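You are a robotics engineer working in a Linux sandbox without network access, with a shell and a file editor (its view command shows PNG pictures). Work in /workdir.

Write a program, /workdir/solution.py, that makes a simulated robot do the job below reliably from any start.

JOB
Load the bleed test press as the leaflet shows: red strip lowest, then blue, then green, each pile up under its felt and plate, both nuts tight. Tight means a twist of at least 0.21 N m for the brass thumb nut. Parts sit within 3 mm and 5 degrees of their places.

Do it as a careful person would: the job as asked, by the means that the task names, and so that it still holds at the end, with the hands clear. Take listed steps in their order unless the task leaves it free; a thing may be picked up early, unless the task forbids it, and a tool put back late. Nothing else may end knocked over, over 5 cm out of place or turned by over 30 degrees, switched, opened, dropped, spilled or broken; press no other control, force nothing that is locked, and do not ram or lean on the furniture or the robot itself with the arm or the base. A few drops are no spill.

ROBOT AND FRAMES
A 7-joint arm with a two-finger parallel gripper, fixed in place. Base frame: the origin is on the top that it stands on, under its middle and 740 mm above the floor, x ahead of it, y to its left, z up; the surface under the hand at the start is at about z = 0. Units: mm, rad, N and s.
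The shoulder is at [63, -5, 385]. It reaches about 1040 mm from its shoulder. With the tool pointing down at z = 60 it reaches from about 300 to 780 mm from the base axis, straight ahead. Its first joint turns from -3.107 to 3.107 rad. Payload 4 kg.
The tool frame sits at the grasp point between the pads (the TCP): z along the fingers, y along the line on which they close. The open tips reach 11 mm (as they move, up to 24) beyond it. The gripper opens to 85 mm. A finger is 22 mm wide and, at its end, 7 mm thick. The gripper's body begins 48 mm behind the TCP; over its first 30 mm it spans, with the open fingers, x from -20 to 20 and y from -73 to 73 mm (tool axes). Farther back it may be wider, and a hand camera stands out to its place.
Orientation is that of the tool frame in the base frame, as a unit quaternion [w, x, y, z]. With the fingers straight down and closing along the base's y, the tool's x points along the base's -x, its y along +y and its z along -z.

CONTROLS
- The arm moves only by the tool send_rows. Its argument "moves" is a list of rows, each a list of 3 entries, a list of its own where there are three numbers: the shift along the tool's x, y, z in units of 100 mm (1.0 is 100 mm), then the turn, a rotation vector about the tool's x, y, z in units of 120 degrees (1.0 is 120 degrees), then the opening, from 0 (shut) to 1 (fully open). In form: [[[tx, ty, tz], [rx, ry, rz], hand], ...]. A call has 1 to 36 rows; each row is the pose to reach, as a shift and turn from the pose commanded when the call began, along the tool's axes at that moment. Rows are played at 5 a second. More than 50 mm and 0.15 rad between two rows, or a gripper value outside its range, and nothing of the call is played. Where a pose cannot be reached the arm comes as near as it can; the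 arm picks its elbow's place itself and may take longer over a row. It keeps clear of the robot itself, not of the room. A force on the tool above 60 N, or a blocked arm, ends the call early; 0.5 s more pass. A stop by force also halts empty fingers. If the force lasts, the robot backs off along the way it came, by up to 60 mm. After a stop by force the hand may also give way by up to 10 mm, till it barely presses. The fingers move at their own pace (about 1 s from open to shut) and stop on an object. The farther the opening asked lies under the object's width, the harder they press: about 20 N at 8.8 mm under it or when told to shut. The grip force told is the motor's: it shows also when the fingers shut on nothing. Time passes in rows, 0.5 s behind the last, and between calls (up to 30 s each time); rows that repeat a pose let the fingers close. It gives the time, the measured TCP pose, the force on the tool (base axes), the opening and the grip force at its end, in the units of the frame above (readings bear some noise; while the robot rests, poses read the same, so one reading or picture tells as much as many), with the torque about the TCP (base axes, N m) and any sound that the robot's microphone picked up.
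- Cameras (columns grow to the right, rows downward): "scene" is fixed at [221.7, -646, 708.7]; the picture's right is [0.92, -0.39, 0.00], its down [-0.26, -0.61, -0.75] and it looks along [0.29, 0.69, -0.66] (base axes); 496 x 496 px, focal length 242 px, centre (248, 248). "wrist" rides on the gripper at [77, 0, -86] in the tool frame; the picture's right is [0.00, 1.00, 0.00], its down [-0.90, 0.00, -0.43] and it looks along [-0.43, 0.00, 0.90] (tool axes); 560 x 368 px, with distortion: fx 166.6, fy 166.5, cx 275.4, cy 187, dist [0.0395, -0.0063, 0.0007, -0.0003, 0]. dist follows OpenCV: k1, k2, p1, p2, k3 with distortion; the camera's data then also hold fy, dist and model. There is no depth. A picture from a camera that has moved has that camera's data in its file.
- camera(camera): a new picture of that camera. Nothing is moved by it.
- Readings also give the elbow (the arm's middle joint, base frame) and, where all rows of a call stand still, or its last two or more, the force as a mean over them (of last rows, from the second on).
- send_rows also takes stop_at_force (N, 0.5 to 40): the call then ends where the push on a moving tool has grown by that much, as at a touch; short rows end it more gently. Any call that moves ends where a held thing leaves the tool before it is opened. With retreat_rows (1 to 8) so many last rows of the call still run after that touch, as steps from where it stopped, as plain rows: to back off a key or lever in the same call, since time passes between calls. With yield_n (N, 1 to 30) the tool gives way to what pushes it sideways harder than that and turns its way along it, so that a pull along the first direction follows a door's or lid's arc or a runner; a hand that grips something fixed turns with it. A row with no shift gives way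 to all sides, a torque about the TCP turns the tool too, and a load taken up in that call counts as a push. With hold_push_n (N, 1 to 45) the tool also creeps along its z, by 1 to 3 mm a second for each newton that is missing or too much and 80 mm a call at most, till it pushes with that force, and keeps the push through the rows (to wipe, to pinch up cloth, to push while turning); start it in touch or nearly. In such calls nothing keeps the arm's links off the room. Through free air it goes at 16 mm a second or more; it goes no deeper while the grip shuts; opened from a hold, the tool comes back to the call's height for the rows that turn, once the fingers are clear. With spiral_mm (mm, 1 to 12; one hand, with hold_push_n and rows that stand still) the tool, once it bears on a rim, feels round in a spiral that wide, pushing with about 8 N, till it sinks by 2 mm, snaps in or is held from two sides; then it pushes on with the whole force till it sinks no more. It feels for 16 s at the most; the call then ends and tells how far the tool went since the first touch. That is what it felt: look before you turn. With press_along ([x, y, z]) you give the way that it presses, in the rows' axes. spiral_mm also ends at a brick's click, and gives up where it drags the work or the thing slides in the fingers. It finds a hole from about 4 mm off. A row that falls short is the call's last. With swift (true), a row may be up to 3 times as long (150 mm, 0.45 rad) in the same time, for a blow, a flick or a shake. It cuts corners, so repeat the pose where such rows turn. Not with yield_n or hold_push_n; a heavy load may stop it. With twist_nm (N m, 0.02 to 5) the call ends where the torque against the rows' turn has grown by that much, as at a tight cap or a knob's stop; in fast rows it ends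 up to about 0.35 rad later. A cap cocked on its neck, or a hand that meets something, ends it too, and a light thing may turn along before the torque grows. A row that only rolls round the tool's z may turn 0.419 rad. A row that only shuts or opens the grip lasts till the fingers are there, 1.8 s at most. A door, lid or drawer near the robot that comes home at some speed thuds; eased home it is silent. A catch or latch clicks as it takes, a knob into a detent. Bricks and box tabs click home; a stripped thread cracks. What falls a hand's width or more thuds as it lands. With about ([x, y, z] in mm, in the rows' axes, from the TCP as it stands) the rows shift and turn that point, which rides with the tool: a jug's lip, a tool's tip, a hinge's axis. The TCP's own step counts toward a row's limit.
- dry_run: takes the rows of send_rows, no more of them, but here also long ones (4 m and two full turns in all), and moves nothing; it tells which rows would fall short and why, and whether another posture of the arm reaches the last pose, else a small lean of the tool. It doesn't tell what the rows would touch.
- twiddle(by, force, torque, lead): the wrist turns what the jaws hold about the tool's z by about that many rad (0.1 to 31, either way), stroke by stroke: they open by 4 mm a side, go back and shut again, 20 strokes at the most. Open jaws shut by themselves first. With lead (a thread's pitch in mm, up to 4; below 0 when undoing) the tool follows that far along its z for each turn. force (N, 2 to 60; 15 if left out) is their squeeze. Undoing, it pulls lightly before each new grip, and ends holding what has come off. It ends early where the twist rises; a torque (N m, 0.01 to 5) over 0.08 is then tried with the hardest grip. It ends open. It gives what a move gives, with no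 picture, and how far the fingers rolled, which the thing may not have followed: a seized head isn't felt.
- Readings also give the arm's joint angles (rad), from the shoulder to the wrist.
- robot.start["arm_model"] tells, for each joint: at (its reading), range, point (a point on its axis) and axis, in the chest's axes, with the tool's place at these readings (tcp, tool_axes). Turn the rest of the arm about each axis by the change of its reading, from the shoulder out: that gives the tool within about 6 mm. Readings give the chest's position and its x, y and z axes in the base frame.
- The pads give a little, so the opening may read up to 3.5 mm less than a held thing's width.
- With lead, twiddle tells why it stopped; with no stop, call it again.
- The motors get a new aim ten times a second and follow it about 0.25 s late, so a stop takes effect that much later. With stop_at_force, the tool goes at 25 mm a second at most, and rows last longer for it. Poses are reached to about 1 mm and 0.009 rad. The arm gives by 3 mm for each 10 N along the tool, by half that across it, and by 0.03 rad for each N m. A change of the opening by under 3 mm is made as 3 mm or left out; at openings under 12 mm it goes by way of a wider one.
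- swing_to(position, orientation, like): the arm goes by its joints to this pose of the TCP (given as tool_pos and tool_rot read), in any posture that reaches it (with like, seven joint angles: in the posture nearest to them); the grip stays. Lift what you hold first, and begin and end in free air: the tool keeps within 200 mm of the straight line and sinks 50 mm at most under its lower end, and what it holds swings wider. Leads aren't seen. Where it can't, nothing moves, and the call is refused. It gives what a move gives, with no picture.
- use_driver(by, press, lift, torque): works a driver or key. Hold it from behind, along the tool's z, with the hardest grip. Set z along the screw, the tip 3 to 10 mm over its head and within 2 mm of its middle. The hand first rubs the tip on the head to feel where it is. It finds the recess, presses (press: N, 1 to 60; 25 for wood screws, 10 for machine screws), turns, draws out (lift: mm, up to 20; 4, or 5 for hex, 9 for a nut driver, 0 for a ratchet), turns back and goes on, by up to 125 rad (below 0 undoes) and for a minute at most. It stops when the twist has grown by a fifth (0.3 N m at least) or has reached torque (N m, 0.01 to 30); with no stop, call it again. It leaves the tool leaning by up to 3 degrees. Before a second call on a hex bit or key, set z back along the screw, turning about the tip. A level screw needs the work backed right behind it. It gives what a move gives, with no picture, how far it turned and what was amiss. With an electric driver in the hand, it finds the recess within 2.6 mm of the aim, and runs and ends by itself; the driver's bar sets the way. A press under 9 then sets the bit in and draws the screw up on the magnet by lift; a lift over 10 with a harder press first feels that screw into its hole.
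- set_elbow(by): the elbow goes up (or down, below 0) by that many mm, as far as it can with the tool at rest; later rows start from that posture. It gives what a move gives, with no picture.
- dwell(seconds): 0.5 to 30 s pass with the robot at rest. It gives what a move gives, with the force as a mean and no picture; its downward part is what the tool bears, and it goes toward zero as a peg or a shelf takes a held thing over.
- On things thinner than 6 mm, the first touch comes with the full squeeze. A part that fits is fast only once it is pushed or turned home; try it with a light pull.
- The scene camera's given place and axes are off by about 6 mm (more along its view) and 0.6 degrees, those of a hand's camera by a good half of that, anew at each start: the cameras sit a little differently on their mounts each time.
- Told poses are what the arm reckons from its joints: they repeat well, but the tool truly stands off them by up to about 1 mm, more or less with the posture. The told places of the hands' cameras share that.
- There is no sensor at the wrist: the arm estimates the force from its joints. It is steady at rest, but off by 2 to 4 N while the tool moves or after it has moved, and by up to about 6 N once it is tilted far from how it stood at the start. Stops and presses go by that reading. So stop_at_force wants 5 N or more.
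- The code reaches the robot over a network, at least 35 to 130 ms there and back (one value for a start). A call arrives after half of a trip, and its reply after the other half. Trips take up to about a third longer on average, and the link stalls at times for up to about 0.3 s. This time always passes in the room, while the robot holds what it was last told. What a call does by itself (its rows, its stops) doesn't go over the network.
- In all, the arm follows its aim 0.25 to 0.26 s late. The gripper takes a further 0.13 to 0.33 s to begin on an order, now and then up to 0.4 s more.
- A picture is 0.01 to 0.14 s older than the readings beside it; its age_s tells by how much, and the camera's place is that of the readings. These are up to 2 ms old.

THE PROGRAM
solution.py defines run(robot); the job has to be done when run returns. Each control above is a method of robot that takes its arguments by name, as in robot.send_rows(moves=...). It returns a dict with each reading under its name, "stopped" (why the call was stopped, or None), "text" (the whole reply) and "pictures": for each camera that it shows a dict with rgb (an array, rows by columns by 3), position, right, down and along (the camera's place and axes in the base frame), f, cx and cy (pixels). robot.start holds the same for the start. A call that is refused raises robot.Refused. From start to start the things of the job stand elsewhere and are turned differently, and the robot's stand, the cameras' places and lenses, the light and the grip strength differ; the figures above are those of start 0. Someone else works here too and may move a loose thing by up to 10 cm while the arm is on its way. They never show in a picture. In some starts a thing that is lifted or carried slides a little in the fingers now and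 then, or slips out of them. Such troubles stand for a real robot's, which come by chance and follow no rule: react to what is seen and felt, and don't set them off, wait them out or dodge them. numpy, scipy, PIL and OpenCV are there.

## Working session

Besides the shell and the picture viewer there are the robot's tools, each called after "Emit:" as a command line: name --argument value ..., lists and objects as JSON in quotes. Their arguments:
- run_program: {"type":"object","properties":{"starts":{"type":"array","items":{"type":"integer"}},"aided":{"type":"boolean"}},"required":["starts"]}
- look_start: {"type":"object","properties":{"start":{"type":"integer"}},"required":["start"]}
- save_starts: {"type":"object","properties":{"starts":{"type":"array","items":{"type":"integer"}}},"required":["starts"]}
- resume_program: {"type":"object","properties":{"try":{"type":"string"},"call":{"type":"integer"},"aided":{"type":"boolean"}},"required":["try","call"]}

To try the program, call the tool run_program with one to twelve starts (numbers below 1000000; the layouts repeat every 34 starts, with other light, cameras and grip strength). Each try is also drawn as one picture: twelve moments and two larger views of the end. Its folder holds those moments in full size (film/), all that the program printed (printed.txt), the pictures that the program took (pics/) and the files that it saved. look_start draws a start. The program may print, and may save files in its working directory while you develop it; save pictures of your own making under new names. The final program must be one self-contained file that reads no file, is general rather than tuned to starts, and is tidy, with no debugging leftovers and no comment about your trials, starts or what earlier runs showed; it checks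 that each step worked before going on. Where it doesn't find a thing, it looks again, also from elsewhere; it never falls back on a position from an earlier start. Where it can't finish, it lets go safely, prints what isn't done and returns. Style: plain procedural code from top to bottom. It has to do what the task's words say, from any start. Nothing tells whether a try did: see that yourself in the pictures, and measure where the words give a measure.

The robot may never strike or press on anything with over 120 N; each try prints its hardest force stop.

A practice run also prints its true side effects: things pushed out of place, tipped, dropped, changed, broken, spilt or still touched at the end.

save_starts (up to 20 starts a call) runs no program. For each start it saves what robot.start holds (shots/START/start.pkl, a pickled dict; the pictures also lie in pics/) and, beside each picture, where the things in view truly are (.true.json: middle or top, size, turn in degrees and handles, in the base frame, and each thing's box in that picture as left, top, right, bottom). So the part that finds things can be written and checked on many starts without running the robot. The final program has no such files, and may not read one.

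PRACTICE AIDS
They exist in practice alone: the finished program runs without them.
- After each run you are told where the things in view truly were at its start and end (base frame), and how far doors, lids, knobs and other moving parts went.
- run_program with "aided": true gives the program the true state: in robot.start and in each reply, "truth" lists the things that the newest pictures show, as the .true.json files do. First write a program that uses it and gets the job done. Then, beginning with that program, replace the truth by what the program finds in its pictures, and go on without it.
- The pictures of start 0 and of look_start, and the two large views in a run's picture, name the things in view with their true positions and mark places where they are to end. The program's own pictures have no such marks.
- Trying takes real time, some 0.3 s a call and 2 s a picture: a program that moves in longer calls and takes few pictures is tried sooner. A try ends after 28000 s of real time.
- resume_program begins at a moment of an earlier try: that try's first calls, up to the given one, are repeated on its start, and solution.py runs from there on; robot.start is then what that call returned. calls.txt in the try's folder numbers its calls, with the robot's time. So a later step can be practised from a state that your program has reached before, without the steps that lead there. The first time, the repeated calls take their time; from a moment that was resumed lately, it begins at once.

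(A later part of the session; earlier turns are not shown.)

```bash
cd /workdir && cat src/e_plan.py src/z_debug.py
```

```text
# ---------------------------------------------------------------- planning a part's way
# A grasp is the tool's pose in the frame of the part that it holds.

def grasp_on(part, lean, along):
    """A grasp as deep as the part's bed allows: one that lies on another part is taken no deeper than its underside."""
    spec, underside = KINDS[part.kind], part.pose[2, 3]
    tip = max(spec.tip, -1 - underside if underside < 19.5 else 0.8) + 10 * abs(np.sin(lean))
    return shift(along, 0, tip) @ turn(y=lean) @ DOWN @ shift(z=-tip_reach(spec.width))


def centred(grasp):
    """A grasp without the shift and the turns that the jaws take out."""
    lean = np.arctan2(-grasp[0, 2], -grasp[2, 2])
    return shift(grasp[0, 3], 0, grasp[2, 3]) @ turn(y=lean) @ turn(z=np.pi * (grasp[0, 0] < 0)) @ DOWN


def tip_height(kind, grasp):
    """How high the lowest corner of the finger tips is over the held part's underside."""
    reach = tip_reach(KINDS[kind].width)
    return carry(grasp, np.array([(-10, 0, reach), (10, 0, reach)]))[:, 2].min()


def facings(kind):
    """The turns that leave a part the same."""
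    count = 12 if kind == "nut" else 2
    return [turn(z=2 * np.pi * k / count) for k in range(count)]


def facing_like(kind, pose, other):
    return min((pose @ facing for facing in facings(kind)), key=lambda pose: abs(yaw_of(inv(other) @ pose)))


def pick_path(pose, grasp, sidestep):
    """From the height of travel down to a part, with a step along it where something overhangs."""
    aside = pose @ shift(sidestep, 0, 22)
    return [shift(z=max(TRAVEL_Z - aside[2, 3], 25)) @ aside @ grasp, shift(z=14) @ aside @ grasp,
            pose @ shift(z=22) @ grasp, pose @ grasp]


def away_from_leaflet():
    """The side of the press, as a sign along its y, that is free."""
    return -np.sign((inv(job.press) @ job.leaflet)[1, 3])


def place_path(pose, grasp):
    """From beside the press, where the camera sees both it and the held part, to the part's place."""
    above = shift(z=TRAVEL_Z - pose[2, 3]) @ pose @ grasp
    return [shift(*BESIDE * away_from_leaflet() * job.press[:3, 1]) @ above, above, pose @ grasp]


def plan_place(kind, seat, grasp):
    seats = [seat, seat @ HALF_TURN]
    paths = [place_path(job.press @ seat, grasp) for seat in seats]
    costs, joints = rate_paths(paths, (hand_balls(KINDS[kind].width + 10), fixed_blocks() + press_blocks()))
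    best = np.argmin(costs)
    return Record(cost=costs[best], path=paths[best], joints=joints[best], seat=seats[best])


def plan_pick(part, grasp, as_it_faces=False):
    at_press = apart(part.pose, job.press) < 135
    options = [(facing, sidestep) for facing in facings(part.kind)[:1 if as_it_faces else None]
               for sidestep in (0, 20, -20, 40, -40, 70, -70)
               if not (at_press and sidestep)]
    paths = [pick_path(part.pose @ facing, grasp, sidestep) for facing, sidestep in options]
    hand = hand_balls(KINDS[part.kind].width + 16)
    costs, joints = rate_paths(paths, (hand, fixed_blocks() + press_blocks() + loose_blocks(part)),
                               (hand[hand[:, 3] > 10], [block(shift(), 4000, 4000, -100, 0)]),
                               (load_balls(part.kind, grasp), fixed_blocks() + post_blocks() * (not at_press)))
    costs += [abs(sidestep) / 20 for _, sidestep in options]
    best = np.argmin(costs)
    facing, sidestep = options[best]
    return Record(cost=costs[best], path=paths[best], joints=joints[best], facing=facing, sidestep=sidestep, grasp=grasp)


def plan_tip(pose, tilt, by, as_it_faces=True):
    """The way to take a nut that lies with a tilt, its axis along the pose's x, so that it can be tipped up by so many degrees.

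    The hand leans by half of that, and holds the head where the finger tips clear the table before and after.
    """
    off_middle = 0.7 * (NUT_RESTS[tilt] - NUT_RESTS[tilt - by])
    hold = shift(z=NUT_RESTS[tilt]) @ turn(y=np.radians(by / 2)) @ shift(off_middle, 0, tip_reach(28) - 3)
    plans = [plan_pick(Record(kind="nut", pose=pose), hold @ facing @ DOWN, as_it_faces) for facing in (np.eye(4), HALF_TURN)]
    return min(plans, key=lambda plan: plan.cost)


def plan_free_spot(grasp, tilt):
    """The way to set a nut down with a tilt on the free side of the press, where it can be taken and tipped again."""
    spots = [job.press @ shift(x, y * away_from_leaflet()) @ facing
             for x in (-70, 0, 70) for y in (140, 195, 250) for facing in facings("nut")]
    plans = [plan_pick(Record(kind="nut", pose=spot), grasp, True) for spot in spots]
    costs = [plan.cost + (plan.cost < np.inf and plan_tip(spot, tilt, min(tilt, 90)).cost) for plan, spot in zip(plans, spots)]
    return plans[np.argmin(costs)]


def plan_drag(part):
    """The way onto a part's top, and the shift that gives the fingers room beside the part without running it into anything."""
    lowest = load_balls(part.kind, inv(part.pose))[:, 2].min() - 3
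    flat = shift(*part.pose[:2, 3], max(lowest, 0)) @ turn(z=yaw_of(part.pose))
    blocks = fixed_blocks() + press_blocks() + loose_blocks(Record(pose=flat))
    rim = load_balls(part.kind, inv(flat))[:, :3]
    fingers = carry(flat, np.array([(x, y * (KINDS[part.kind].width / 2 + 10), 3) for x in (-8, 8) for y in (-1, 1)]))
    ways = np.array([length * turn(z=angle)[:3, 0] for length in (45, 75) for angle in np.radians(range(0, 360, 15))])
    free = np.mean([np.minimum(gaps(rim + share * ways[:, None], 0, blocks), 6) for share in np.linspace(0.2, 1, 5)], 0)
    room = np.minimum(gaps(fingers + ways[:, None], 0, blocks), 35)
    faults = 0.02 * np.linalg.norm(flat[:3, 3] + ways - job.centre, axis=1) - 4 * free - room
    # Finger tips slide down a slope, so a part that leans is pressed on its highest edge.
    middle, half = part_block(part.kind, part.pose)
    top = shift(*(middle @ shift(*(half[:2] - 2) * np.clip(part.pose[2, :2] / 0.2, -1, 1), half[2]))[:3, 3])
    overs = [top @ turn(z=angle) @ shift(z=11 + tip_reach(0)) @ DOWN for angle in np.radians(range(0, 360, 30))]
    options = list(product(np.argsort(faults)[:10], overs))
    paths = [[shift(z=TRAVEL_Z + 25 - over[2, 3]) @ over, over, shift(z=-8) @ over, shift(*ways[k]) @ shift(z=-8) @ over]
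             for k, over in options]
    stack = [block(job.press, 142, 56, 0, job.level)] * (job.stacked > 2 and bool(top[2, 3] < job.level))
    costs, joints = rate_paths(paths, (hand_balls(0), fixed_blocks() + press_blocks() + stack))
    best = np.argmin(costs + [2 * faults[k] for k, _ in options])
    return Record(cost=costs[best], path=paths[best], joints=joints[best], way=shift(*ways[options[best][0]]))


def plan_move(part, seat):
    """The way to take a part so that it can go to its seat, leaning the hand no more than the arm needs."""
    alongs = {"plate": (0, 15, -15, 30, -30), "bar": (0, 12, -12), "nut": (0,)}.get(part.kind, (0, 12, -12, 24, -24))
    holds = sorted((0.6 * abs(lean) + 0.4 * abs(along), lean, along) for lean in range(-44, 45, 4) for along in alongs)
    best = Record(cost=np.inf)
    for effort, lean, along in holds:
        if effort > best.cost - 3:
            break
        plan = plan_pick(part, grasp_on(part, np.radians(lean), along))
        plan.cost += effort
        if plan.cost < best.cost:
            plan.cost += plan_place(part.kind, seat, plan.grasp).cost
            best = min(best, plan, key=lambda plan: plan.cost)
    return best


# ======================= DEBUG (development builds only)
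import pickle, time, inspect, traceback
np.set_printoptions(precision=1, suppress=True, linewidth=200)
DBG = Record(views=[], t=0, truth=[], reply=None, events=[], log=open('log.txt', 'w'), rng=None)
NM = {'red carpet strip': 'red strip', 'blue carpet strip': 'blue strip', 'green carpet strip': 'green strip', 'white felt pad': 'felt', 'clear press plate': 'plate', 'blue pressure bar': 'bar', 'brass thumb nut': 'nut', 'bleed test press': 'press'}
def fp(p): return '(%.1f %.1f %.1f y%.1f t%.1f)' % (*p[:3, 3], np.degrees(yaw_of(p)), np.degrees(np.arccos(min(1, abs(p[2, 2])))) if p is job.tool else np.degrees(np.arccos(np.clip(p[2, 2], -1, 1))))
def near(kind, pose):
    if kind not in KINDS: return ''
    c = (pose @ shift(z=KINDS[kind].size[2] / 2))[:3, 3]
    T = [t for t in DBG.truth if NM.get(t['name']) == kind]
    if not T: return ''
    t = min(T, key=lambda t: np.linalg.norm(t['centre'] - c))
    d = pose[:3, :3].T @ (c - t['centre'])
    return 'err[%.1f %.1f z%.1f y%.1f] tilt %s' % (d[0], d[1], c[2] - t['centre'][2] + {'bar': 8, 'press': 46}.get(kind, 0), 0 if kind == 'nut' else np.degrees(wrap(yaw_of(pose) - np.radians(t['yaw']), np.pi)), t['tilt'])
def say(*a): print('%6.1f' % DBG.t, *a, flush=True, file=DBG.log)
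def by(n=2): return inspect.stack()[n].function
_note = note
def note(reply):
    DBG.t = reply['t']; DBG.reply = reply; r = _note(reply)
    if reply['stopped'] and 'torque asked' not in reply['stopped'] or 'out of reach' in reply['text']: say('  STOP', str(reply['stopped'])[:60], fp(job.tool), 'F', reply['ft_force'], 'T', reply['ft_torque'][2], 'op', reply['opening'], 'REACH' * ('out of reach' in reply['text']), [f.function for f in inspect.stack()[3:5]])
    if 'fingers rolled' in reply['text']: say('  TW', reply['text'].split('fingers rolled')[-1][:22].replace('\n', ' '), 'ASKED' * ('torque asked' in (reply['stopped'] or '')), 'th %.0f' % np.degrees(wrap(yaw_of(job.press) - yaw_of(job.tool), np.pi)))
    for k in reply:
        if 'sound' in k or 'heard' in k: say('  SOUND', reply[k])
    return r
def look(camera='wrist'):
    r = job.robot.camera(camera=camera); pic = r['pictures'][camera]; DBG.truth = r.get('truth', [])
    rec = dict(pic=pic, opening=job.opening if camera == 'wrist' else None, tool=job.tool, truth=DBG.truth, t=DBG.t, by=[f.function for f in inspect.stack()[1:7]], job={k: v for k, v in vars(job).items() if k != 'robot'})
    rec['pic'] = dict(pic, rgb=cv2.imencode('.png', pic['rgb'])[1])
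    pickle.dump(rec, open('v%03d.pkl' % len(DBG.views), 'wb')); DBG.views.append(1)
    v = as_view(pic, camera == 'wrist'); v.n = len(DBG.views) - 1
    return v
_fit = fit
def fit(views, kind, pose, *a, **k):
    r = _fit(views, kind, pose, *a, **k)
    who = [f.function for f in inspect.stack()[1:4] if f.function not in ('see_part', 'see_press', '<listcomp>')][0]
    if who not in ('search_near', 'see_stray', '<genexpr>') or r.merit > 0.5: say('  fit', who, kind, 'v', getattr(views[-1], 'n', '?'), fp(r.pose), 's%.2f m%.2f' % (r.share, r.merit), near(kind, r.pose))
    return r
def wrapf(name, report):
    f = globals()[name]
    def g(*a, **k):
        r = f(*a, **k); report(r, *a, **k); return r
    globals()[name] = g
wrapf('spot', lambda r, views, kind, centre, span, *a: span > 200 and say('  spot', kind, ' '.join('%.2f(%d,%d)' % (s, *p[:2, 3]) for s, p in r)))
wrapf('plan_move', lambda r, part, seat: say('PLAN', part.kind, 'NONE' if r.cost == np.inf else 'cost %.0f lean %.0f along %.0f side %d' % (r.cost, np.degrees(np.arcsin(-r.grasp[0, 2])), (r.grasp @ shift(z=22))[0, 3], r.sidestep), fp(part.pose)))
wrapf('travel', lambda r, pose, joints=None, *a: (not r or joints is not None and np.abs(joints - job.joints).max() > 0.15) and say('  TRAVEL', r, fp(pose), 'want', joints, 'got', job.joints))
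wrapf('measure_hold', lambda r, view, part: say('  hold', fp(job.tool @ inv(part.grasp)), near(part.kind, job.tool @ inv(part.grasp)), 'tip %.1f op %.1f' % (tip_height(part.kind, part.grasp), job.opening)))
wrapf('find_leaflet', lambda r, views: say('  leaflet', fp(r @ shift(y=96)), [(t['centre'], t['yaw']) for t in DBG.truth if t['name'] == 'leaflet'], 'eye', job.eye[:3, 3]))
wrapf('tighten', lambda r, x, tw: say('NUT', x, tw, r, 'q', job.joints, nut_truth(x) if DBG.truth else ''))
wrapf('work_down', lambda r, part, place, h, *a: (r is None or apart(r, place) > 0.1) and say('WORK', h, None if r is None else (inv(place) @ r)[:2, 3]))
wrapf('pick_up', lambda r, part, seat: say('PICK', part.kind, r, 'op', job.opening, 'grip', DBG.reply['grip_force'], 'tip %.1f' % tip_height(part.kind, part.grasp) if r else ''))
wrapf('put_in', lambda r, part, seat: say('PUT', part.kind, r))
wrapf('lies_right', lambda r, part, seat: r or say('ASKEW', part.kind))
wrapf('find_again', lambda r, part, views: (say('FOUND', part.kind, fp(part.pose), near(part.kind, part.pose)), DBG.events.append('%s@%d' % (part.kind, DBG.t))))
wrapf('survey_press', lambda r: say('SURVEY', fp(job.press), near('press', job.press)))
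wrapf('see_top', lambda r, views, w: r.strayed and say('TOP ASKEW', fp(r.pose)))
def nut_truth(x):
    look(); p = (job.press @ shift(x))[:2, 3]
    return [(t['centre'][2], t['yaw']) for t in DBG.truth if 'nut' in t['name'] and np.linalg.norm(t['centre'][:2] - p) < 9], [t['yaw'] for t in DBG.truth if t['name'] == 'bleed test press']
def nut_report(r, views, point):
    if r is None: return say('NUTSEARCH none')
    T = sorted([t for t in DBG.truth if 'nut' in t['name']], key=lambda t: np.linalg.norm(t['centre'] - r[:3, 3]))
    say('NUTSEARCH', (r @ shift(z=8))[:3, 3], 'tilt %.0f az %.0f' % (np.degrees(np.arccos(r[2, 2])), np.degrees(np.arctan2(r[1, 2], r[0, 2]))), 'TRUE', [(t['centre'], t['tilt']) for t in T[:1]], 'v', len(DBG.views) - 1)
wrapf('search_nut', nut_report)
wrapf('plan_drag', lambda r, part: say('DRAGPLAN', part.kind, 'cost %.0f' % r.cost, r.way[:2, 3], fp(r.path[1])))
wrapf('drag_free', lambda r, part: say('DRAGGED', fp(job.tool), DBG.reply['ft_force']))
wrapf('take', lambda r, part, pose, plan: by(3) == 'tip_up' and say('TAKE', r, 'op', job.opening, 'lean %.0f' % np.degrees(np.arcsin(-plan.grasp[0, 2])), 'off', (inv(plan.grasp) @ part.grasp)[:3, 3]))
wrapf('set_down', lambda r, part, plan: say('SETDOWN', part.kind, 'cost %.0f' % plan.cost, fp(part.pose), 'planned', fp(plan.path[3] @ inv(part.grasp))))
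_run = run
def run(robot):
    DBG.rng = np.random.default_rng(int(abs(robot.start['tool_pos'][0] * 10 + robot.start['pictures']['wrist']['rgb'].sum())))
    try:
        _run(robot)
    except Exception: print(traceback.format_exc()[-700:])
    print('t=%d' % DBG.t, *DBG.events)
```

```bash
cd /workdir && cat src/f_steps.py
```

```text
# ---------------------------------------------------------------- taking stock

def upright(point, height, swivel=0.0):
    """The tool pointing down over a point, its camera turned by swivel from straight away from the arm."""
    away = point[:2] - job.arm.points[0][:2]
    return shift(*point[:2], height) @ turn(z=np.arctan2(away[1], away[0]) + swivel) @ DOWN


def look_round(point, height):
    """Views with the camera on four sides of a point, from as near to it as the hand gets."""
    views = []
    for swivel in np.array([2.2, 0.75, -0.75, -2.2]) * (1 if job.joints[6] > 0 else -1):
        if any(travel(upright(point + part * (job.centre - point), height, swivel)) for part in (0, 0.2, 0.4, 0.6)):
            views.append(look())
    return views


def look_about():
    """Views from high over the table, beyond both ends of the press and on its free side."""
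    points = [(job.press @ shift(x, y * away_from_leaflet()))[:3, 3] for x, y in ((-220, 30), (0, 180), (220, 30))]
    points.sort(key=lambda point: np.linalg.norm(point - job.tool[:3, 3]))
    rise(220)
    return [look() for point in points if any(travel(upright(point + part * (job.centre - point), 300)) for part in (0, 0.25, 0.5))]


def find_work_area(views):
    """The point between the specimens and the plates; where they don't show, one near the hand."""
    spots = [spot(views, kind, job.tool[:3, 3], 600, KINDS[kind].rest, fixed_blocks())[0] for kind in ("green strip", "plate")]
    if min(score for score, _ in spots) < 0.25 or apart(spots[0][1], spots[1][1]) > 750:
        return job.tool[:3, 3] * 0.9
    return (spots[0][1][:3, 3] + spots[1][1][:3, 3]) / 2


def seat_camera(views):
    """Fit the hand camera's seat on the open fingers. Give a view, in the tool frame, in which only they are dark."""
    bright = np.sort([view.rgb for view in views], 0)[-2]
    fingers = Record(**{**vars(views[0]), "rgb": bright, "pose": np.eye(4), "opening": None})
    pose = best_outline([fingers], "fingers", np.eye(4), (4, 4, 7, 0, 0, 0))
    seen = fit([fingers], "fingers", pose, (3, 3, 3, 0, 0, 0.3))
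    if seen.share > 0.7:
        job.eye = inv(seen.pose) @ job.eye
    return fingers


def find_press():
    """Find the press and the leaflet, and fit the hand camera's seat on the press. Give the views taken."""
    start = job.robot.start["pictures"]
    views = [as_view(start["scene"], False), as_view(start["wrist"], True)]
    set_jaws(85)
    for _ in range(4):
        rise(320)
        job.centre = find_work_area(views)
        high = look_round(job.centre, 320)
        fingers = seat_camera(high) if len(high) > 1 else None
        for score, pose in spot(high, "press", job.centre, 260, 0, fixed_blocks(), 2) if fingers else ():
            rough = fit(high, "press", pose, (5, 5, 0, 0, 0, 3))
            if score > 0.35 and rough.share > 0.3:
                job.press, job.centre, eye = rough.pose, rough.pose[:3, 3], job.eye
                low = look_round(job.centre, 150)
                exact = fit(high + low, "press", job.press, (5, 5, 0, 0, 0, 3), (), (4, 3, 2, 1.5), fingers)
                if exact.share > 0.7:
                    job.press = exact.pose
                    job.leaflet = find_leaflet(high + low)
                    return high + low
                job.press, job.eye = None, eye
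                break
        views = high + [look("scene")]
    raise RuntimeError("the press was not found")


def overlaps(pose, other, kind):
    length, width, _ = KINDS[kind].size
    x, y, _ = np.abs((inv(other) @ pose)[:3, 3])
    return x < length / 2 + 4 and y < width / 2 + 4


def take_stock(views):
    """Note where the parts are laid out, and the boards under them."""
    wanted = STACK + ["nut", "nut"]
    for kind in sorted(set(wanted)):
        count = wanted.count(kind)
        for score, pose in spot(views, kind, job.centre, 470, KINDS[kind].rest, fixed_blocks(), count + 3):
            taken = overlaps(pose, job.press, "press") or any(overlaps(pose, part.pose, part.kind) for part in job.parts)
            if score > 0.42 and not taken and count:
                job.parts.append(Record(kind=kind, pose=pose))
                count -= 1
    job.beds = [bed for part in job.parts if KINDS[part.kind].rest for bed in bed_blocks(part)]


# ---------------------------------------------------------------- looking again

def see_press(views, pose, hidden=()):
    stack = [block(pose, 142, 56, 19, job.level)] * (job.stacked > 2) + [block(pose, 92, 42, 19, job.level)] * (job.stacked > 0)
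    return fit(views, "press", pose, (3, 3, 0, 0, 0, 2), stack + list(hidden))


def follow_press(view, hidden=()):
    """Follow the press, should it have shifted a little; tell whether the view shows it."""
    seen = see_press([view], job.press, hidden)
    if seen.share > 0.5 and apart(seen.pose, job.press) + 60 * abs(yaw_of(inv(job.press) @ seen.pose)) > 1.8:
        job.press = seen.pose
    return seen.share > 0.4


def survey_press():
    """Measure the press anew from all sides, wherever it has been moved to. Give the views taken."""
    rise(175)
    set_jaws(85)
    for _ in range(3):
        views = look_round(job.centre, 175)
        seen = see_press(views, job.press)
        if seen.share > 0.6:
            job.press, job.centre = seen.pose, seen.pose[:3, 3]
            return views
        views += look_round(job.centre, 300)
        fits = [see_press(views, facing_like("press", pose, job.press)) for _, pose in spot(views, "press", job.centre, 160, 0, (), 3)]
        job.press = max(fits + [seen], key=lambda seen: seen.share).pose
        job.centre = job.press[:3, 3]
    raise RuntimeError("the press was lost from sight")


def see_part(views, kind, pose, spread):
    """Fit a part that lies within a spread of a pose."""
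    spread, blocks = np.multiply(spread, [1, 1, 1, 1, 1, kind != "nut"]), post_blocks() * (kind != "nut")
    return fit(views, kind, best_outline(views, kind, pose, spread, blocks), np.minimum(spread, 3), blocks)


def is_known(kind, pose):
    """Whether what looks like a part at this pose is another one, loose or put in before, or an end of the press or the bar."""
    others = [part.pose for part in job.parts if part.kind == kind]
    if kind == "nut":
        return any(apart(pose, other) < 16 for other in others + [job.press @ shift(x) for x in job.nutted])
    solid = post_blocks() + [part_block("bar", part.pose) for part in job.parts if part.kind == "bar" and kind == "blue strip"]
    if apart(pose, job.press) < 12 and pose[2, 3] < job.level - 4 or gaps(pose[None, None, :3, 3], 0, solid) < 8:
        return True
    return any(apart(pose, other) < 12 and abs(pose[2, 3] - other[2, 3]) < 3.5 for other in others)


def search_nut(views, point):
    """The pose of a stray nut near a point, or None. A look from close by helps to tell which way up it lies."""
    spots = [found for z in range(-12, 96, 3) for found in spot(views, "nut", point, 130, z, fixed_blocks(), 3)]
    spots = [(score, pose) for score, pose in spots if pose[2, 3] < 25 or overlaps(pose, job.press, "press")]
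    score, pose = max(spots, key=lambda found: found[0] * (not is_known("nut", found[1])))
    if score < 0.35 or is_known("nut", pose):
        return None
    head = pose[:3, 3] + [0, 0, KINDS["nut"].size[2]]
    views = [view for view in views if in_sight(view, head[None], fixed_blocks())[0]]
    plan = plan_tip(shift(*head) @ shift(z=-NUT_RESTS[0]), 0, 0, False)
    set_jaws(KINDS["nut"].width + 16)
    if plan.cost < np.inf and travel(plan.path[0], plan.joints):
        views += [look()] * 2 if move(*plan.path[1:3]) else []
        move(*plan.path[1::-1])
    pose = fit_nut(views, head)
    return None if is_known("nut", pose) else pose


def search_near(views, kind, point):
    """The pose of a stray part that lies near a point, flat or leaning, or None."""
    if kind == "nut":
        return search_nut(views, point)
    undersides = {0, 9, 18, 27} | ({job.level, job.level + 8} if np.linalg.norm(point[:2] - job.centre[:2]) < 200 else set())
    spots = [found for z in undersides for found in spot(views, kind, point, 130, z, fixed_blocks(), 3)]
    spots = sorted((found for found in spots if found[0] > 0.15), key=lambda found: -found[0])
    fits = [see_part(views, kind, pose, (3, 3, 4, 8, 6, 3)) for _, pose in spots[:12]]
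    least = 0.72 if kind == "felt" else 0.52
    fits = [seen for seen in fits if seen.merit > least and seen.pose[2, 3] > -3 and not is_known(kind, seen.pose)]
    if not fits:
        return None
    leaning = max(fits, key=lambda seen: seen.merit)
    bed = min((0, BOARD, RAILS, job.level), key=lambda z: abs(z - leaning.pose[2, 3]))
    flat = see_part(views, kind, shift(*leaning.pose[:2, 3], bed) @ turn(z=yaw_of(leaning.pose)), (2, 2, 0, 0, 0, 2))
    return flat.pose if flat.merit > max(leaning.merit - 0.15, 0.35) else leaning.pose


def search_widely(kind):
    """Look over the whole table for a stray part, and closely at the likeliest places."""
    views = look_round(job.centre, 320) + look_about() + [look("scene")]
    spots = [found for z in (0, 17) for found in spot(views, kind, job.centre, 470, z, fixed_blocks(), 6)]
    tried = [part.pose for part in job.parts]
    for score, pose in sorted(spots, key=lambda found: -found[0]):
        if score > 0.15 and all(apart(pose, other) > 20 for other in tried) and len(tried) < len(job.parts) + 4:
            tried.append(pose)
            found = search_near(look_round(pose[:3, 3], 175), kind, pose[:3, 3])
            if found is not None:
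                return found
    raise RuntimeError(f"a {kind} was not found")


def find_again(part, views):
    """Find a part that isn't where it was meant to be, beginning where it was last known and with views of the press."""
    point = part.pose[:3, 3]
    found = search_near(views if apart(part.pose, job.press) < 40 else look_round(point, 175), part.kind, point)
    part.pose = found if found is not None else search_widely(part.kind)


def at_seat(kind, pose, seat, within=2.1):
    off = six_of(inv(job.press @ seat) @ facing_like(kind, pose, job.press)) / DEGREES
    if KINDS[kind].holes:
        return np.hypot(*off[:2]) < 2.5 and abs(off[2]) < 4 and np.hypot(*off[3:5]) < 6
    return np.hypot(*off[:2]) < within and abs(off[2]) < 3 and np.linalg.norm(off[3:]) < within + 1.5


def see_top(views, within):
    """The part that was put in last, with whether it is seen to lie straight or to have strayed; the posts hold a plate."""
    kind = STACK[job.stacked - 1]
    if KINDS[kind].holes:
        return Record(straight=False, strayed=False)
    seat = shift(z=job.level - KINDS[kind].size[2])
    seen = see_part(views, kind, job.press @ seat, (4, 4, 0, 0, 0, 4))
    straight = seen.merit > 0.5 and at_seat(kind, seen.pose, seat, within)
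    return Record(kind=kind, pose=seen.pose, straight=straight, strayed=not straight and not 0.2 < seen.merit <= 0.5)


# ---------------------------------------------------------------- picking up

def locate(part, spread):
    """Measure where a part lies under the hand; tell whether it is there."""
    seen = see_part([look()], part.kind, part.pose, (spread, spread, 0, 0, 0, 3))
    if seen.merit > 0.3:
        part.pose = seen.pose
    return seen.merit > 0.3


def holding(part):
    """Whether the fingers still hold the part, whose pose is noted as long as they do and where they lose it."""
    part.pose = job.tool @ inv(part.grasp)
    return abs(job.opening - KINDS[part.kind].width) < 4


def pick_up(part, seat):
    """Take up a part so that it can go to its seat in the press; tell whether that worked."""
    spec = KINDS[part.kind]
    set_jaws(spec.width + 16)
    plan = plan_move(part, seat)
    lower_finger = part.pose[2, 3] + spec.size[2] - 1.8 - abs(part.pose[2, 1]) * (spec.width / 2 + 15)
    if plan.cost == np.inf or lower_finger < -1 or part.misses > 2 * (part.pose[2, 3] > 15):
        drag_free(part)
        return False
    if not travel(plan.path[0], plan.joints) or not locate(part, 5):
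        return False
    plan = plan_move(part, seat)
    if plan.cost == np.inf or not travel(plan.path[0], plan.joints):
        part.misses += 1
        return False
    if not (move(*plan.path[1:3]) and locate(part, 2)):
        move(*plan.path[1::-1])
        return False
    return take(part, part.pose @ plan.facing, plan)


def take(part, pose, plan):
    """From just over a part at a pose, shut the fingers on it and lift it; tell whether that worked."""
    spec, path = KINDS[part.kind], pick_path(pose, plan.grasp, plan.sidestep)
    settle(path[2], 0.6)
    # The tips move forward as the jaws shut, so the open ones first feel whether there is room for that.
    growth = shift(z=tip_reach(spec.width) - tip_reach(job.opening) + 0.8)
    if not feel_to(path[3] @ growth, 2, 7):
        path[3] = path[3] @ shift(z=min((inv(path[3] @ growth) @ job.tool)[2, 3], 0))
    settle(path[3], 0.8)
    part.grasp = centred(inv(pose) @ job.tool)
    if tip_height(part.kind, part.grasp) < spec.size[2] + 16 * (part.kind == "bar") - 1.8:
        set_jaws(spec.width - 10 if spec.width > 20 else 0)
        if holding(part):
            job.homes.setdefault(job.stacked, part.pose)
            job.held = part
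            return (move(*path[2::-1], step=20) or move(path[0])) and holding(part)
        set_jaws(spec.width + 16)
    part.misses += 1
    move(*path[2::-1])
    return False


def measure_hold(view, part):
    """Note the grasp that the picture shows: a part may have stayed, sunk or tipped in the fingers, but not risen."""
    kind, pose, firm = part.kind, job.tool @ inv(part.grasp), (0.6, 0.4, 2, 1, 1.5, 0.4)
    stayed = fit([view], kind, pose, firm)
    sunk = fit([view], kind, best_outline([view], kind, shift(z=-2) @ pose, (0, 0, 3, 1, 1.5, 0)), firm)
    tipped = fit([view], kind, best_outline([view], kind, shift(z=-2) @ pose, (5, 0, 4, 3, 6, 0)), (3, 0.4, 3, 3, 4, 0.4))
    best = 0.35
    for seen, doubt in ((stayed, 0), (sunk, 0), (tipped, 0.18)):
        if seen.share - doubt > best and seen.pose[2, 3] < pose[2, 3] + 2.5:
            best, part.grasp = seen.share - doubt, centred(inv(seen.pose) @ job.tool)


def set_down(part, plan):
    """Lay the held part down as planned, or else on the table under the hand."""
    path, job.held = plan.path, None
    if plan.cost == np.inf or not travel(path[0], plan.joints, load_balls(part.kind, part.grasp)):
        path = pick_path(shift(*part.pose[:2, 3]) @ turn(z=yaw_of(part.pose)), part.grasp, 0)
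    if holding(part) and feel_to(path[1], 5, 8) and move(path[2]):
        feel_to(shift(z=0.5) @ path[3], 2, 6)
    holding(part)
    set_jaws(KINDS[part.kind].width + 12)
    move(*[pose for pose in path[2::-1] if pose[2, 3] > job.tool[2, 3] - 1] or [job.tool])


def let_go():
    """Lay a part that is still held back where it came from, and lift the hand."""
    part, job.held = job.held, None
    if part is not None and holding(part):
        rise(TRAVEL_Z + 10)
        set_down(part, plan_pick(Record(kind=part.kind, pose=job.homes[job.stacked]), part.grasp))
    rise()


def drag_free(part):
    """Press the shut fingers on a part that they can't get round, and draw it out into the open."""
    plan, part.misses = plan_drag(part), 0
    set_jaws(0)
    if plan.cost < np.inf and travel(plan.path[0], plan.joints) and feel_to(plan.path[1], 5, 8):
        move(shift(z=-14) @ plan.path[1], step=1.5, stop_at_force=5)
        move(plan.way @ job.tool, step=2.5, hold_push_n=8)
        part.pose = plan.way @ part.pose


def tip_up(nut):
    """Carry a fallen nut to a free spot, and tip it towards upright by up to a quarter turn where the hand has room to lean."""
    axis = nut.pose[:3, 2]
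    tilt = min(NUT_RESTS, key=lambda tilt: abs(np.radians(tilt) - np.arccos(axis[2])))
    lying = shift(*nut.pose[:3, 3] + NUT_RESTS[0] * axis) @ shift(z=-NUT_RESTS[tilt]) @ turn(z=np.arctan2(axis[1], axis[0]))
    set_jaws(KINDS["nut"].width + 16)
    for by, aslant in product((min(tilt, 90), 0), (0, 0.45, -0.45)):
        plan = plan_tip(lying @ turn(z=aslant), tilt, by, tilt < 180)
        if plan.cost < np.inf:
            if travel(plan.path[0], plan.joints) and move(*plan.path[1:3]) and take(nut, lying @ turn(z=aslant) @ plan.facing, plan):
                nut.grasp = shift(z=NUT_RESTS[tilt - by]) @ turn(y=np.radians(-by)) @ shift(z=-NUT_RESTS[tilt]) @ nut.grasp
                set_down(nut, plan_free_spot(nut.grasp, tilt - by))
            return


# ---------------------------------------------------------------- putting in

def work_down(part, place, height, step, aside):
    """Lower a held part over its place to a height, trying a little to each side where it catches on the posts.

    Give the place over which it got there, or None.
    """
    for x, y in ((0, 0), (1, 0), (-1, 0), (0, 1), (0, -1)):
        tried = place @ shift(x * aside, y * aside)
        over = tried @ shift(z=height - place[2, 3]) @ part.grasp
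        if x or y:
            move(shift(z=3) @ job.tool)
            settle(shift(z=job.tool[2, 3] - over[2, 3]) @ over, 0.2)
        if feel_to(over, step, 6):
            return tried
        if not holding(part):
            break
    return None


def lower_onto_posts(part, place):
    """Thread a held part's holes over the posts and lower it to its place; tell whether it got there."""
    place = work_down(part, place, POST_TOP - 7, 1, 1.6)
    if place is not None and part.kind != "nut":
        place = work_down(part, place, SHANK_TOP - 2 if 0 < SHANK_TOP - place[2, 3] < 9 else place[2, 3] + 7, 3, 1.0)
    if place is not None:
        move(shift(z=-2 if part.kind == "nut" else 0.5) @ place @ part.grasp, step=1.1, stop_at_force=6.5)
    return place is not None


def lower_between_posts(part, place):
    """Lower a held strip or felt till it, or the finger tips, are just over its bed; tell whether it got there."""
    lowest = shift(z=0.8 - min(tip_height(part.kind, part.grasp), 0)) @ place @ part.grasp
    if not feel_to(shift(z=7) @ lowest, 5, 8):
        return False
    settle(shift(z=7) @ lowest)
    move(lowest, step=1, stop_at_force=7)
    return True


def put_in(part, seat):
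    """Bring the held part to its seat in the press and let go; tell whether that worked."""
    kind = part.kind
    for _ in range(5):
        plan, planned = plan_place(kind, seat, part.grasp), part.grasp
        if plan.cost == np.inf or not travel(plan.path[0], plan.joints, load_balls(kind, planned)) or not holding(part):
            return False
        view = look()
        measure_hold(view, part)
        shown = follow_press(view, [part_block(kind, job.tool @ inv(part.grasp), 3)])
        top = see_top([view], 4.5 if shown else 3)
        if not (part.checked or top.straight or shown and not top.strayed):
            part.checked = True
            return False
        if abs(six_of(inv(planned) @ part.grasp)[4]) > np.radians(4):
            continue
        place = job.press @ plan.seat
        above, over = (shift(z=z - place[2, 3]) @ place @ part.grasp for z in (TRAVEL_Z, POST_TOP + 8))
        if not (move(above) and move(over, step=10)):
            return False
        settle(over, 0.2)
        there = holding(part) and (lower_onto_posts(part, place) if KINDS[kind].holes else lower_between_posts(part, place))
        if not holding(part):
            return False
        if there:
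            job.held = None
            set_jaws(KINDS[kind].width + 12)
        move(shift(z=above[2, 3] - job.tool[2, 3]) @ job.tool, step=30 if there else 8)
        if there:
            return True
    return False


def lies_right(part, seat):
    """Look whether a strip or felt has come to lie on its seat; the posts see to that for the other parts."""
    if KINDS[part.kind].holes:
        return True
    seen = see_part([look()], part.kind, job.press @ seat, (3, 3, 0, 0, 0, 3))
    return seen.merit > 0.35 and at_seat(part.kind, seen.pose, seat)


def choose(kind, seat):
    """Of the parts of a kind, the one that is easiest to take."""
    parts = [part for part in job.parts if part.kind == kind]
    if not parts:
        return Record(kind=kind, pose=search_widely(kind))
    part = min(parts, key=lambda part: plan_move(part, seat).cost) if parts[1:] else parts[0]
    job.parts = [other for other in job.parts if other is not part]
    return part


def hides_top(part):
    """Whether a stray part lies on a strip or felt in the press; it has to be laid aside before that can be checked."""
    return apart(part.pose, job.press) < 90 and part.pose[2, 3] > 15 and not KINDS[STACK[job.stacked - 1]].holes


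def bring(part, seat):
    """Get a part to its seat in the press, finding it again whenever it has been moved or has slipped away."""
    part.checked, part.misses = False, 0
    for _ in range(15):
        if part.kind == "nut" and part.pose[2, 2] < 0.9:
            tip_up(part)
        elif hides_top(part):
            pick_up(part, seat)
        elif pick_up(part, seat) and put_in(part, seat) and lies_right(part, seat):
            return
        let_go()
        views = survey_press()
        find_again(part, views)
        if at_seat(part.kind, part.pose, seat):
            return
        top = see_top(views, 2.4)
        if top.strayed and not hides_top(part):
            job.stacked, job.level = job.stacked - 1, job.level - KINDS[top.kind].size[2]
            stack(top)
    raise RuntimeError(f"a {part.kind} could not be put in")


def stack(part):
    bring(part, shift(z=job.level))
    job.stacked, job.level = job.stacked + 1, job.level + KINDS[part.kind].size[2]


# ---------------------------------------------------------------- the nuts

def nut_hold(x):
    """The tool's pose around the nut on a post, in the press's frame. A stroke from there keeps the fingers clear of the bar's rib."""
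    side = facing_like("press", job.press, upright((job.press @ shift(x))[:3, 3], 0))
    return shift(x, 0, job.level + 6.5 + tip_reach(28)) @ inv(job.press) @ side @ turn(z=STROKE / 2) @ DOWN


def roll(angle, lead=0.0, wait=0):
    """Roll the tool about its own axis, following a thread's lead, after so many rows at rest."""
    angles = np.r_[np.zeros(wait), np.linspace(0, angle, int(abs(angle) / 0.3) + 2)[1:]]
    play([np.array([0, 0, lead * angle / (2 * np.pi), 0, 0, angle]) for angle in angles])


def grip_nut(x):
    """Shut the fingers on the nut on a post. Unless they are around it already, look first where the press stands."""
    hold = job.nutted[x]
    for attempt in range(4):
        if attempt:
            survey_press()
        if distance(job.tool, job.press @ hold) > 3:
            rise()
            set_jaws(38)
            seen = travel(job.press @ shift(z=40) @ hold) and (follow_press(look()) or attempt > 0)
            if not (seen and feel_to(job.press @ hold, 4, 8)):
                continue
        settle(job.press @ hold, 0.8)
        set_jaws(0)
        if abs(job.opening - KINDS["nut"].width) < 4 and distance(job.tool, job.press @ hold) < 3:
            return
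        set_jaws(38)
    raise RuntimeError("a nut could not be gripped on its post")


def run_down(x):
    """Turn a nut down its post, stroke by stroke, till it is close over the bar."""
    for _ in range(int(THREAD / PITCH * 2 * np.pi / STROKE)):
        grip_nut(x)
        roll(STROKE, PITCH)
        job.jaws = 38
        roll(-STROKE, wait=2)


def tighten(x, twist):
    """Give a nut a few strokes with a hard grip; tell whether it has come to stand a twist."""
    for _ in range(3):
        grip_nut(x)
        reply = job.robot.twiddle(by=1.0, force=20, torque=twist, lead=PITCH)
        note(reply)
        job.jaws = 38
        move(job.press @ job.nutted[x])
        if "torque asked" in (reply["stopped"] or ""):
            return True
    return False


def fasten_nuts():
    """Put both nuts on, run them down and tighten them by turns, so that the bar stays level."""
    posts = (POST_X, -POST_X)
    for x in posts:
        seat = shift(x, 0, job.level + THREAD)
        bring(choose("nut", seat), seat)
        job.nutted[x] = nut_hold(x)
    for x in posts:
        run_down(x)
    for twist, rounds in TWISTS:
        tight = any(all([tighten(x, twist) for x in posts]) for _ in range(rounds))
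    if not tight:
        raise RuntimeError("the nuts did not come tight")


# ---------------------------------------------------------------- the job

def run(robot):
    job.robot, job.arm = robot, read_arm_model(robot.start)
    note(robot.start)
    job.eye = inv(job.tool) @ seat_of(robot.start["pictures"]["wrist"])
    job.press = job.leaflet = job.held = None
    job.parts, job.beds, job.homes, job.nutted = [], [], {}, {}
    job.stacked, job.level = 0, KINDS["press"].size[2]
    try:
        take_stock(find_press() + look_about())
        for kind in STACK:
            stack(choose(kind, shift(z=job.level)))
        fasten_nuts()
        print("The press is loaded and both nuts are tight.")
    except (RuntimeError, robot.Refused) as trouble:
        let_go()
        print(f"Not done: {', '.join(STACK[job.stacked:] + ['tightening the nuts'])}. Reason: {trouble}.")
    rise(220)
```

```bash
cd /workdir && ls runs | tail -5; ls runs/031* | head -20; cat drops.py; cat x5.py; cat rel.py
```

```text
031_start49
031_start51
031_start53
031_start55
031_start57
runs/031_start35:
calls.txt
film
film.png
log.txt
pics
printed.txt
solution.py
v000.pkl
v001.pkl
v002.pkl
v003.pkl
v004.pkl
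v005.pkl
v006.pkl
v007.pkl
v008.pkl
v009.pkl
v010.pkl
v011.pkl
# drops.py RUN [starts]: what followed each injected drop
import sys,glob,re
run=int(sys.argv[1]); S=list(map(int,sys.argv[2:])) or sorted(int(d.split('start')[1]) for d in glob.glob(f'runs/{run:03d}_*'))
for s in S:
    out=[];cur=None
    for l in open(f'runs/{run:03d}_start{s}/log.txt'):
        w=l[6:].split()
        if not w: continue
        if w[0]=='DROP' or w[0]=='FOUND' and cur is None:
            if cur: out.append(cur)
            cur=['%d t%s %s'%(s,l[:4].strip(),' '.join(w[1:]).split('(')[0] if w[0]=='DROP' else 'real '+w[1])]
        if cur is None: continue
        if w[0]=='FOUND':
            m=re.search(r'\((\S+) (\S+) (\S+) y\S+ t(\S+)\)(?: err\[(\S+) (\S+) z(\S+) y(\S+)\] tilt (\d+))?',l); g=m.groups()
            bad=g[4] is None or max(abs(float(x)) for x in g[4:8])>4
            cur.append('WRONG' if bad else 'z%.0ft%.0f/%s'%(float(g[2]),float(g[3]),g[8]))
        if w[0]=='DRAGGED': cur.append('drag')
        if w[0]=='PICK' and 'False' in w and cur[-1]!='drag': cur.append('nopick')
        if w[0]=='PUT' and 'False' in w and len(cur)>1: cur.append('noput')
        if w[0]=='ASKEW': cur.append('askew')
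        if w[0]=='TOP': cur.append('TOP')
        if w[0]=='PUT' and 'True' in w: cur.append('OK'); out.append(cur); cur=None
    if cur: out.append(cur)
    for c in out: print(' '.join(c[:11]+['..']*(len(c)>12)+c[11:][-1:]))

# ---- experiment: injected drops
P_DROP, KINDS_DROP = 0.42, ('nut', 'red strip', 'blue strip', 'green strip', 'felt', 'plate', 'bar')
_put_in = put_in
def put_in(part, seat):
    if part.kind in KINDS_DROP and not getattr(part, 'dropped', False) and DBG.rng.random() < P_DROP:
        part.dropped = True
        plan = plan_place(part.kind, seat, part.grasp); load = load_balls(part.kind, part.grasp)
        phase, u = DBG.rng.choice(['swing', 'cross', 'cross', 'cross', 'down']), DBG.rng.random()
        if phase == 'swing':
            q = job.joints + u * (plan.joints - job.joints); p = forward(q[None])[0][0]
            p[2, 3] = max(p[2, 3], plan.path[0][2, 3]); travel(p, q, load)
        else:
            travel(plan.path[0], plan.joints, load)
            if phase == 'cross': move(shift(*u * (plan.path[1][:3, 3] - plan.path[0][:3, 3])) @ plan.path[0])
            else:
                move(plan.path[1]); move(shift(z=-u * (18 if KINDS[part.kind].holes else 110 - job.level)) @ plan.path[1])
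        if holding(part):
            jaws = job.jaws; set_jaws(KINDS[part.kind].width + 10); rise(); set_jaws(jaws); say('DROP', part.kind, phase, 'u %.2f' % u, fp(part.pose))
            DBG.events.append('[%s %s %.2f]' % (part.kind, phase, u))
        return False
    return _put_in(part, seat)
# rel.py RUN [starts]: in-press parts' true offsets from the press, at each change
from dev import *
run=int(sys.argv[1]); starts=list(map(int,sys.argv[2:])) or sorted(int(d.split('start')[1]) for d in glob.glob(f'runs/{run:03d}_*'))
for s in starts:
    P=None; last={}; out=[]; P0=None
    for n in range(len(glob.glob(rundir((run,s))+'/v*.pkl'))):
        r=pickle.load(open(rundir((run,s))+f'/v{n:03d}.pkl','rb')); T=r['truth']
        pr=[t for t in T if t['name']=='bleed test press']
        if not pr: continue
        P=shift(*pr[0]['centre'][:2])@turn(z=np.radians(pr[0]['yaw']))
        if P0 is None: P0=P
        d=six_of(inv(P0)@P)/DEGREES
        if np.hypot(*d[:2])>2.1 or abs(d[5])>1.5: out.append('[v%d t%d PRESS %.0f %.0f y%.0f]'%(n,r['t'],d[0],d[1],d[5])); P0=P
        for t in T:
            k=NM.get(t['name'])
            if k and ('strip' in k or k=='felt'):
                o=(inv(P)@np.r_[t['centre'],1])[:3]
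                if np.hypot(*o[:2])<40 and o[2]<90:
                    key=(k[:4],round((o[2]-20)/20)); y=wrap(t['yaw']-pr[0]['yaw'],180)
                    if key not in last or np.hypot(*(o[:2]-last[key][:2]))>1.5:
                        last[key]=o; out.append('%s%d v%d(%.0f %.0f y%.0f)%s'%(key[0],o[2],n,o[0],o[1],y,'!' if np.hypot(*o[:2])>2.4 else ''))
    print(s,' '.join(out))
```

```bash
cd /workdir && grep -n "nut\|NUT\|DROP\|PUT\|STOP" runs/031_start45/log.txt | sed -n 1,200p | grep -A28 "DROP nut" | cut -c1-220; echo; grep -h "fit locate nut" runs/02[3-9]*/log.txt runs/03*/log.txt | awk '{for(i=1;i<=NF;i++) if($i ~ /^m[01]\./) m=substr($i,2); print m, $NF}' | sort | awk '{k=int($1*20)/20; t=($2>20)?"tilt":"up"; c[k" "t]++} END{for(k in c) print k, c[k]}' | sort
```

```text
0 up 2
0.5 tilt 1
0.55 tilt 1
0.6 tilt 1
0.6 up 1
0.65 up 14
0.7 tilt 1
0.7 up 6
0.75 tilt 3
0.75 up 20
0.8 up 28
0.85 tilt 1
0.85 up 42
0.9 up 15
1 up 10
```

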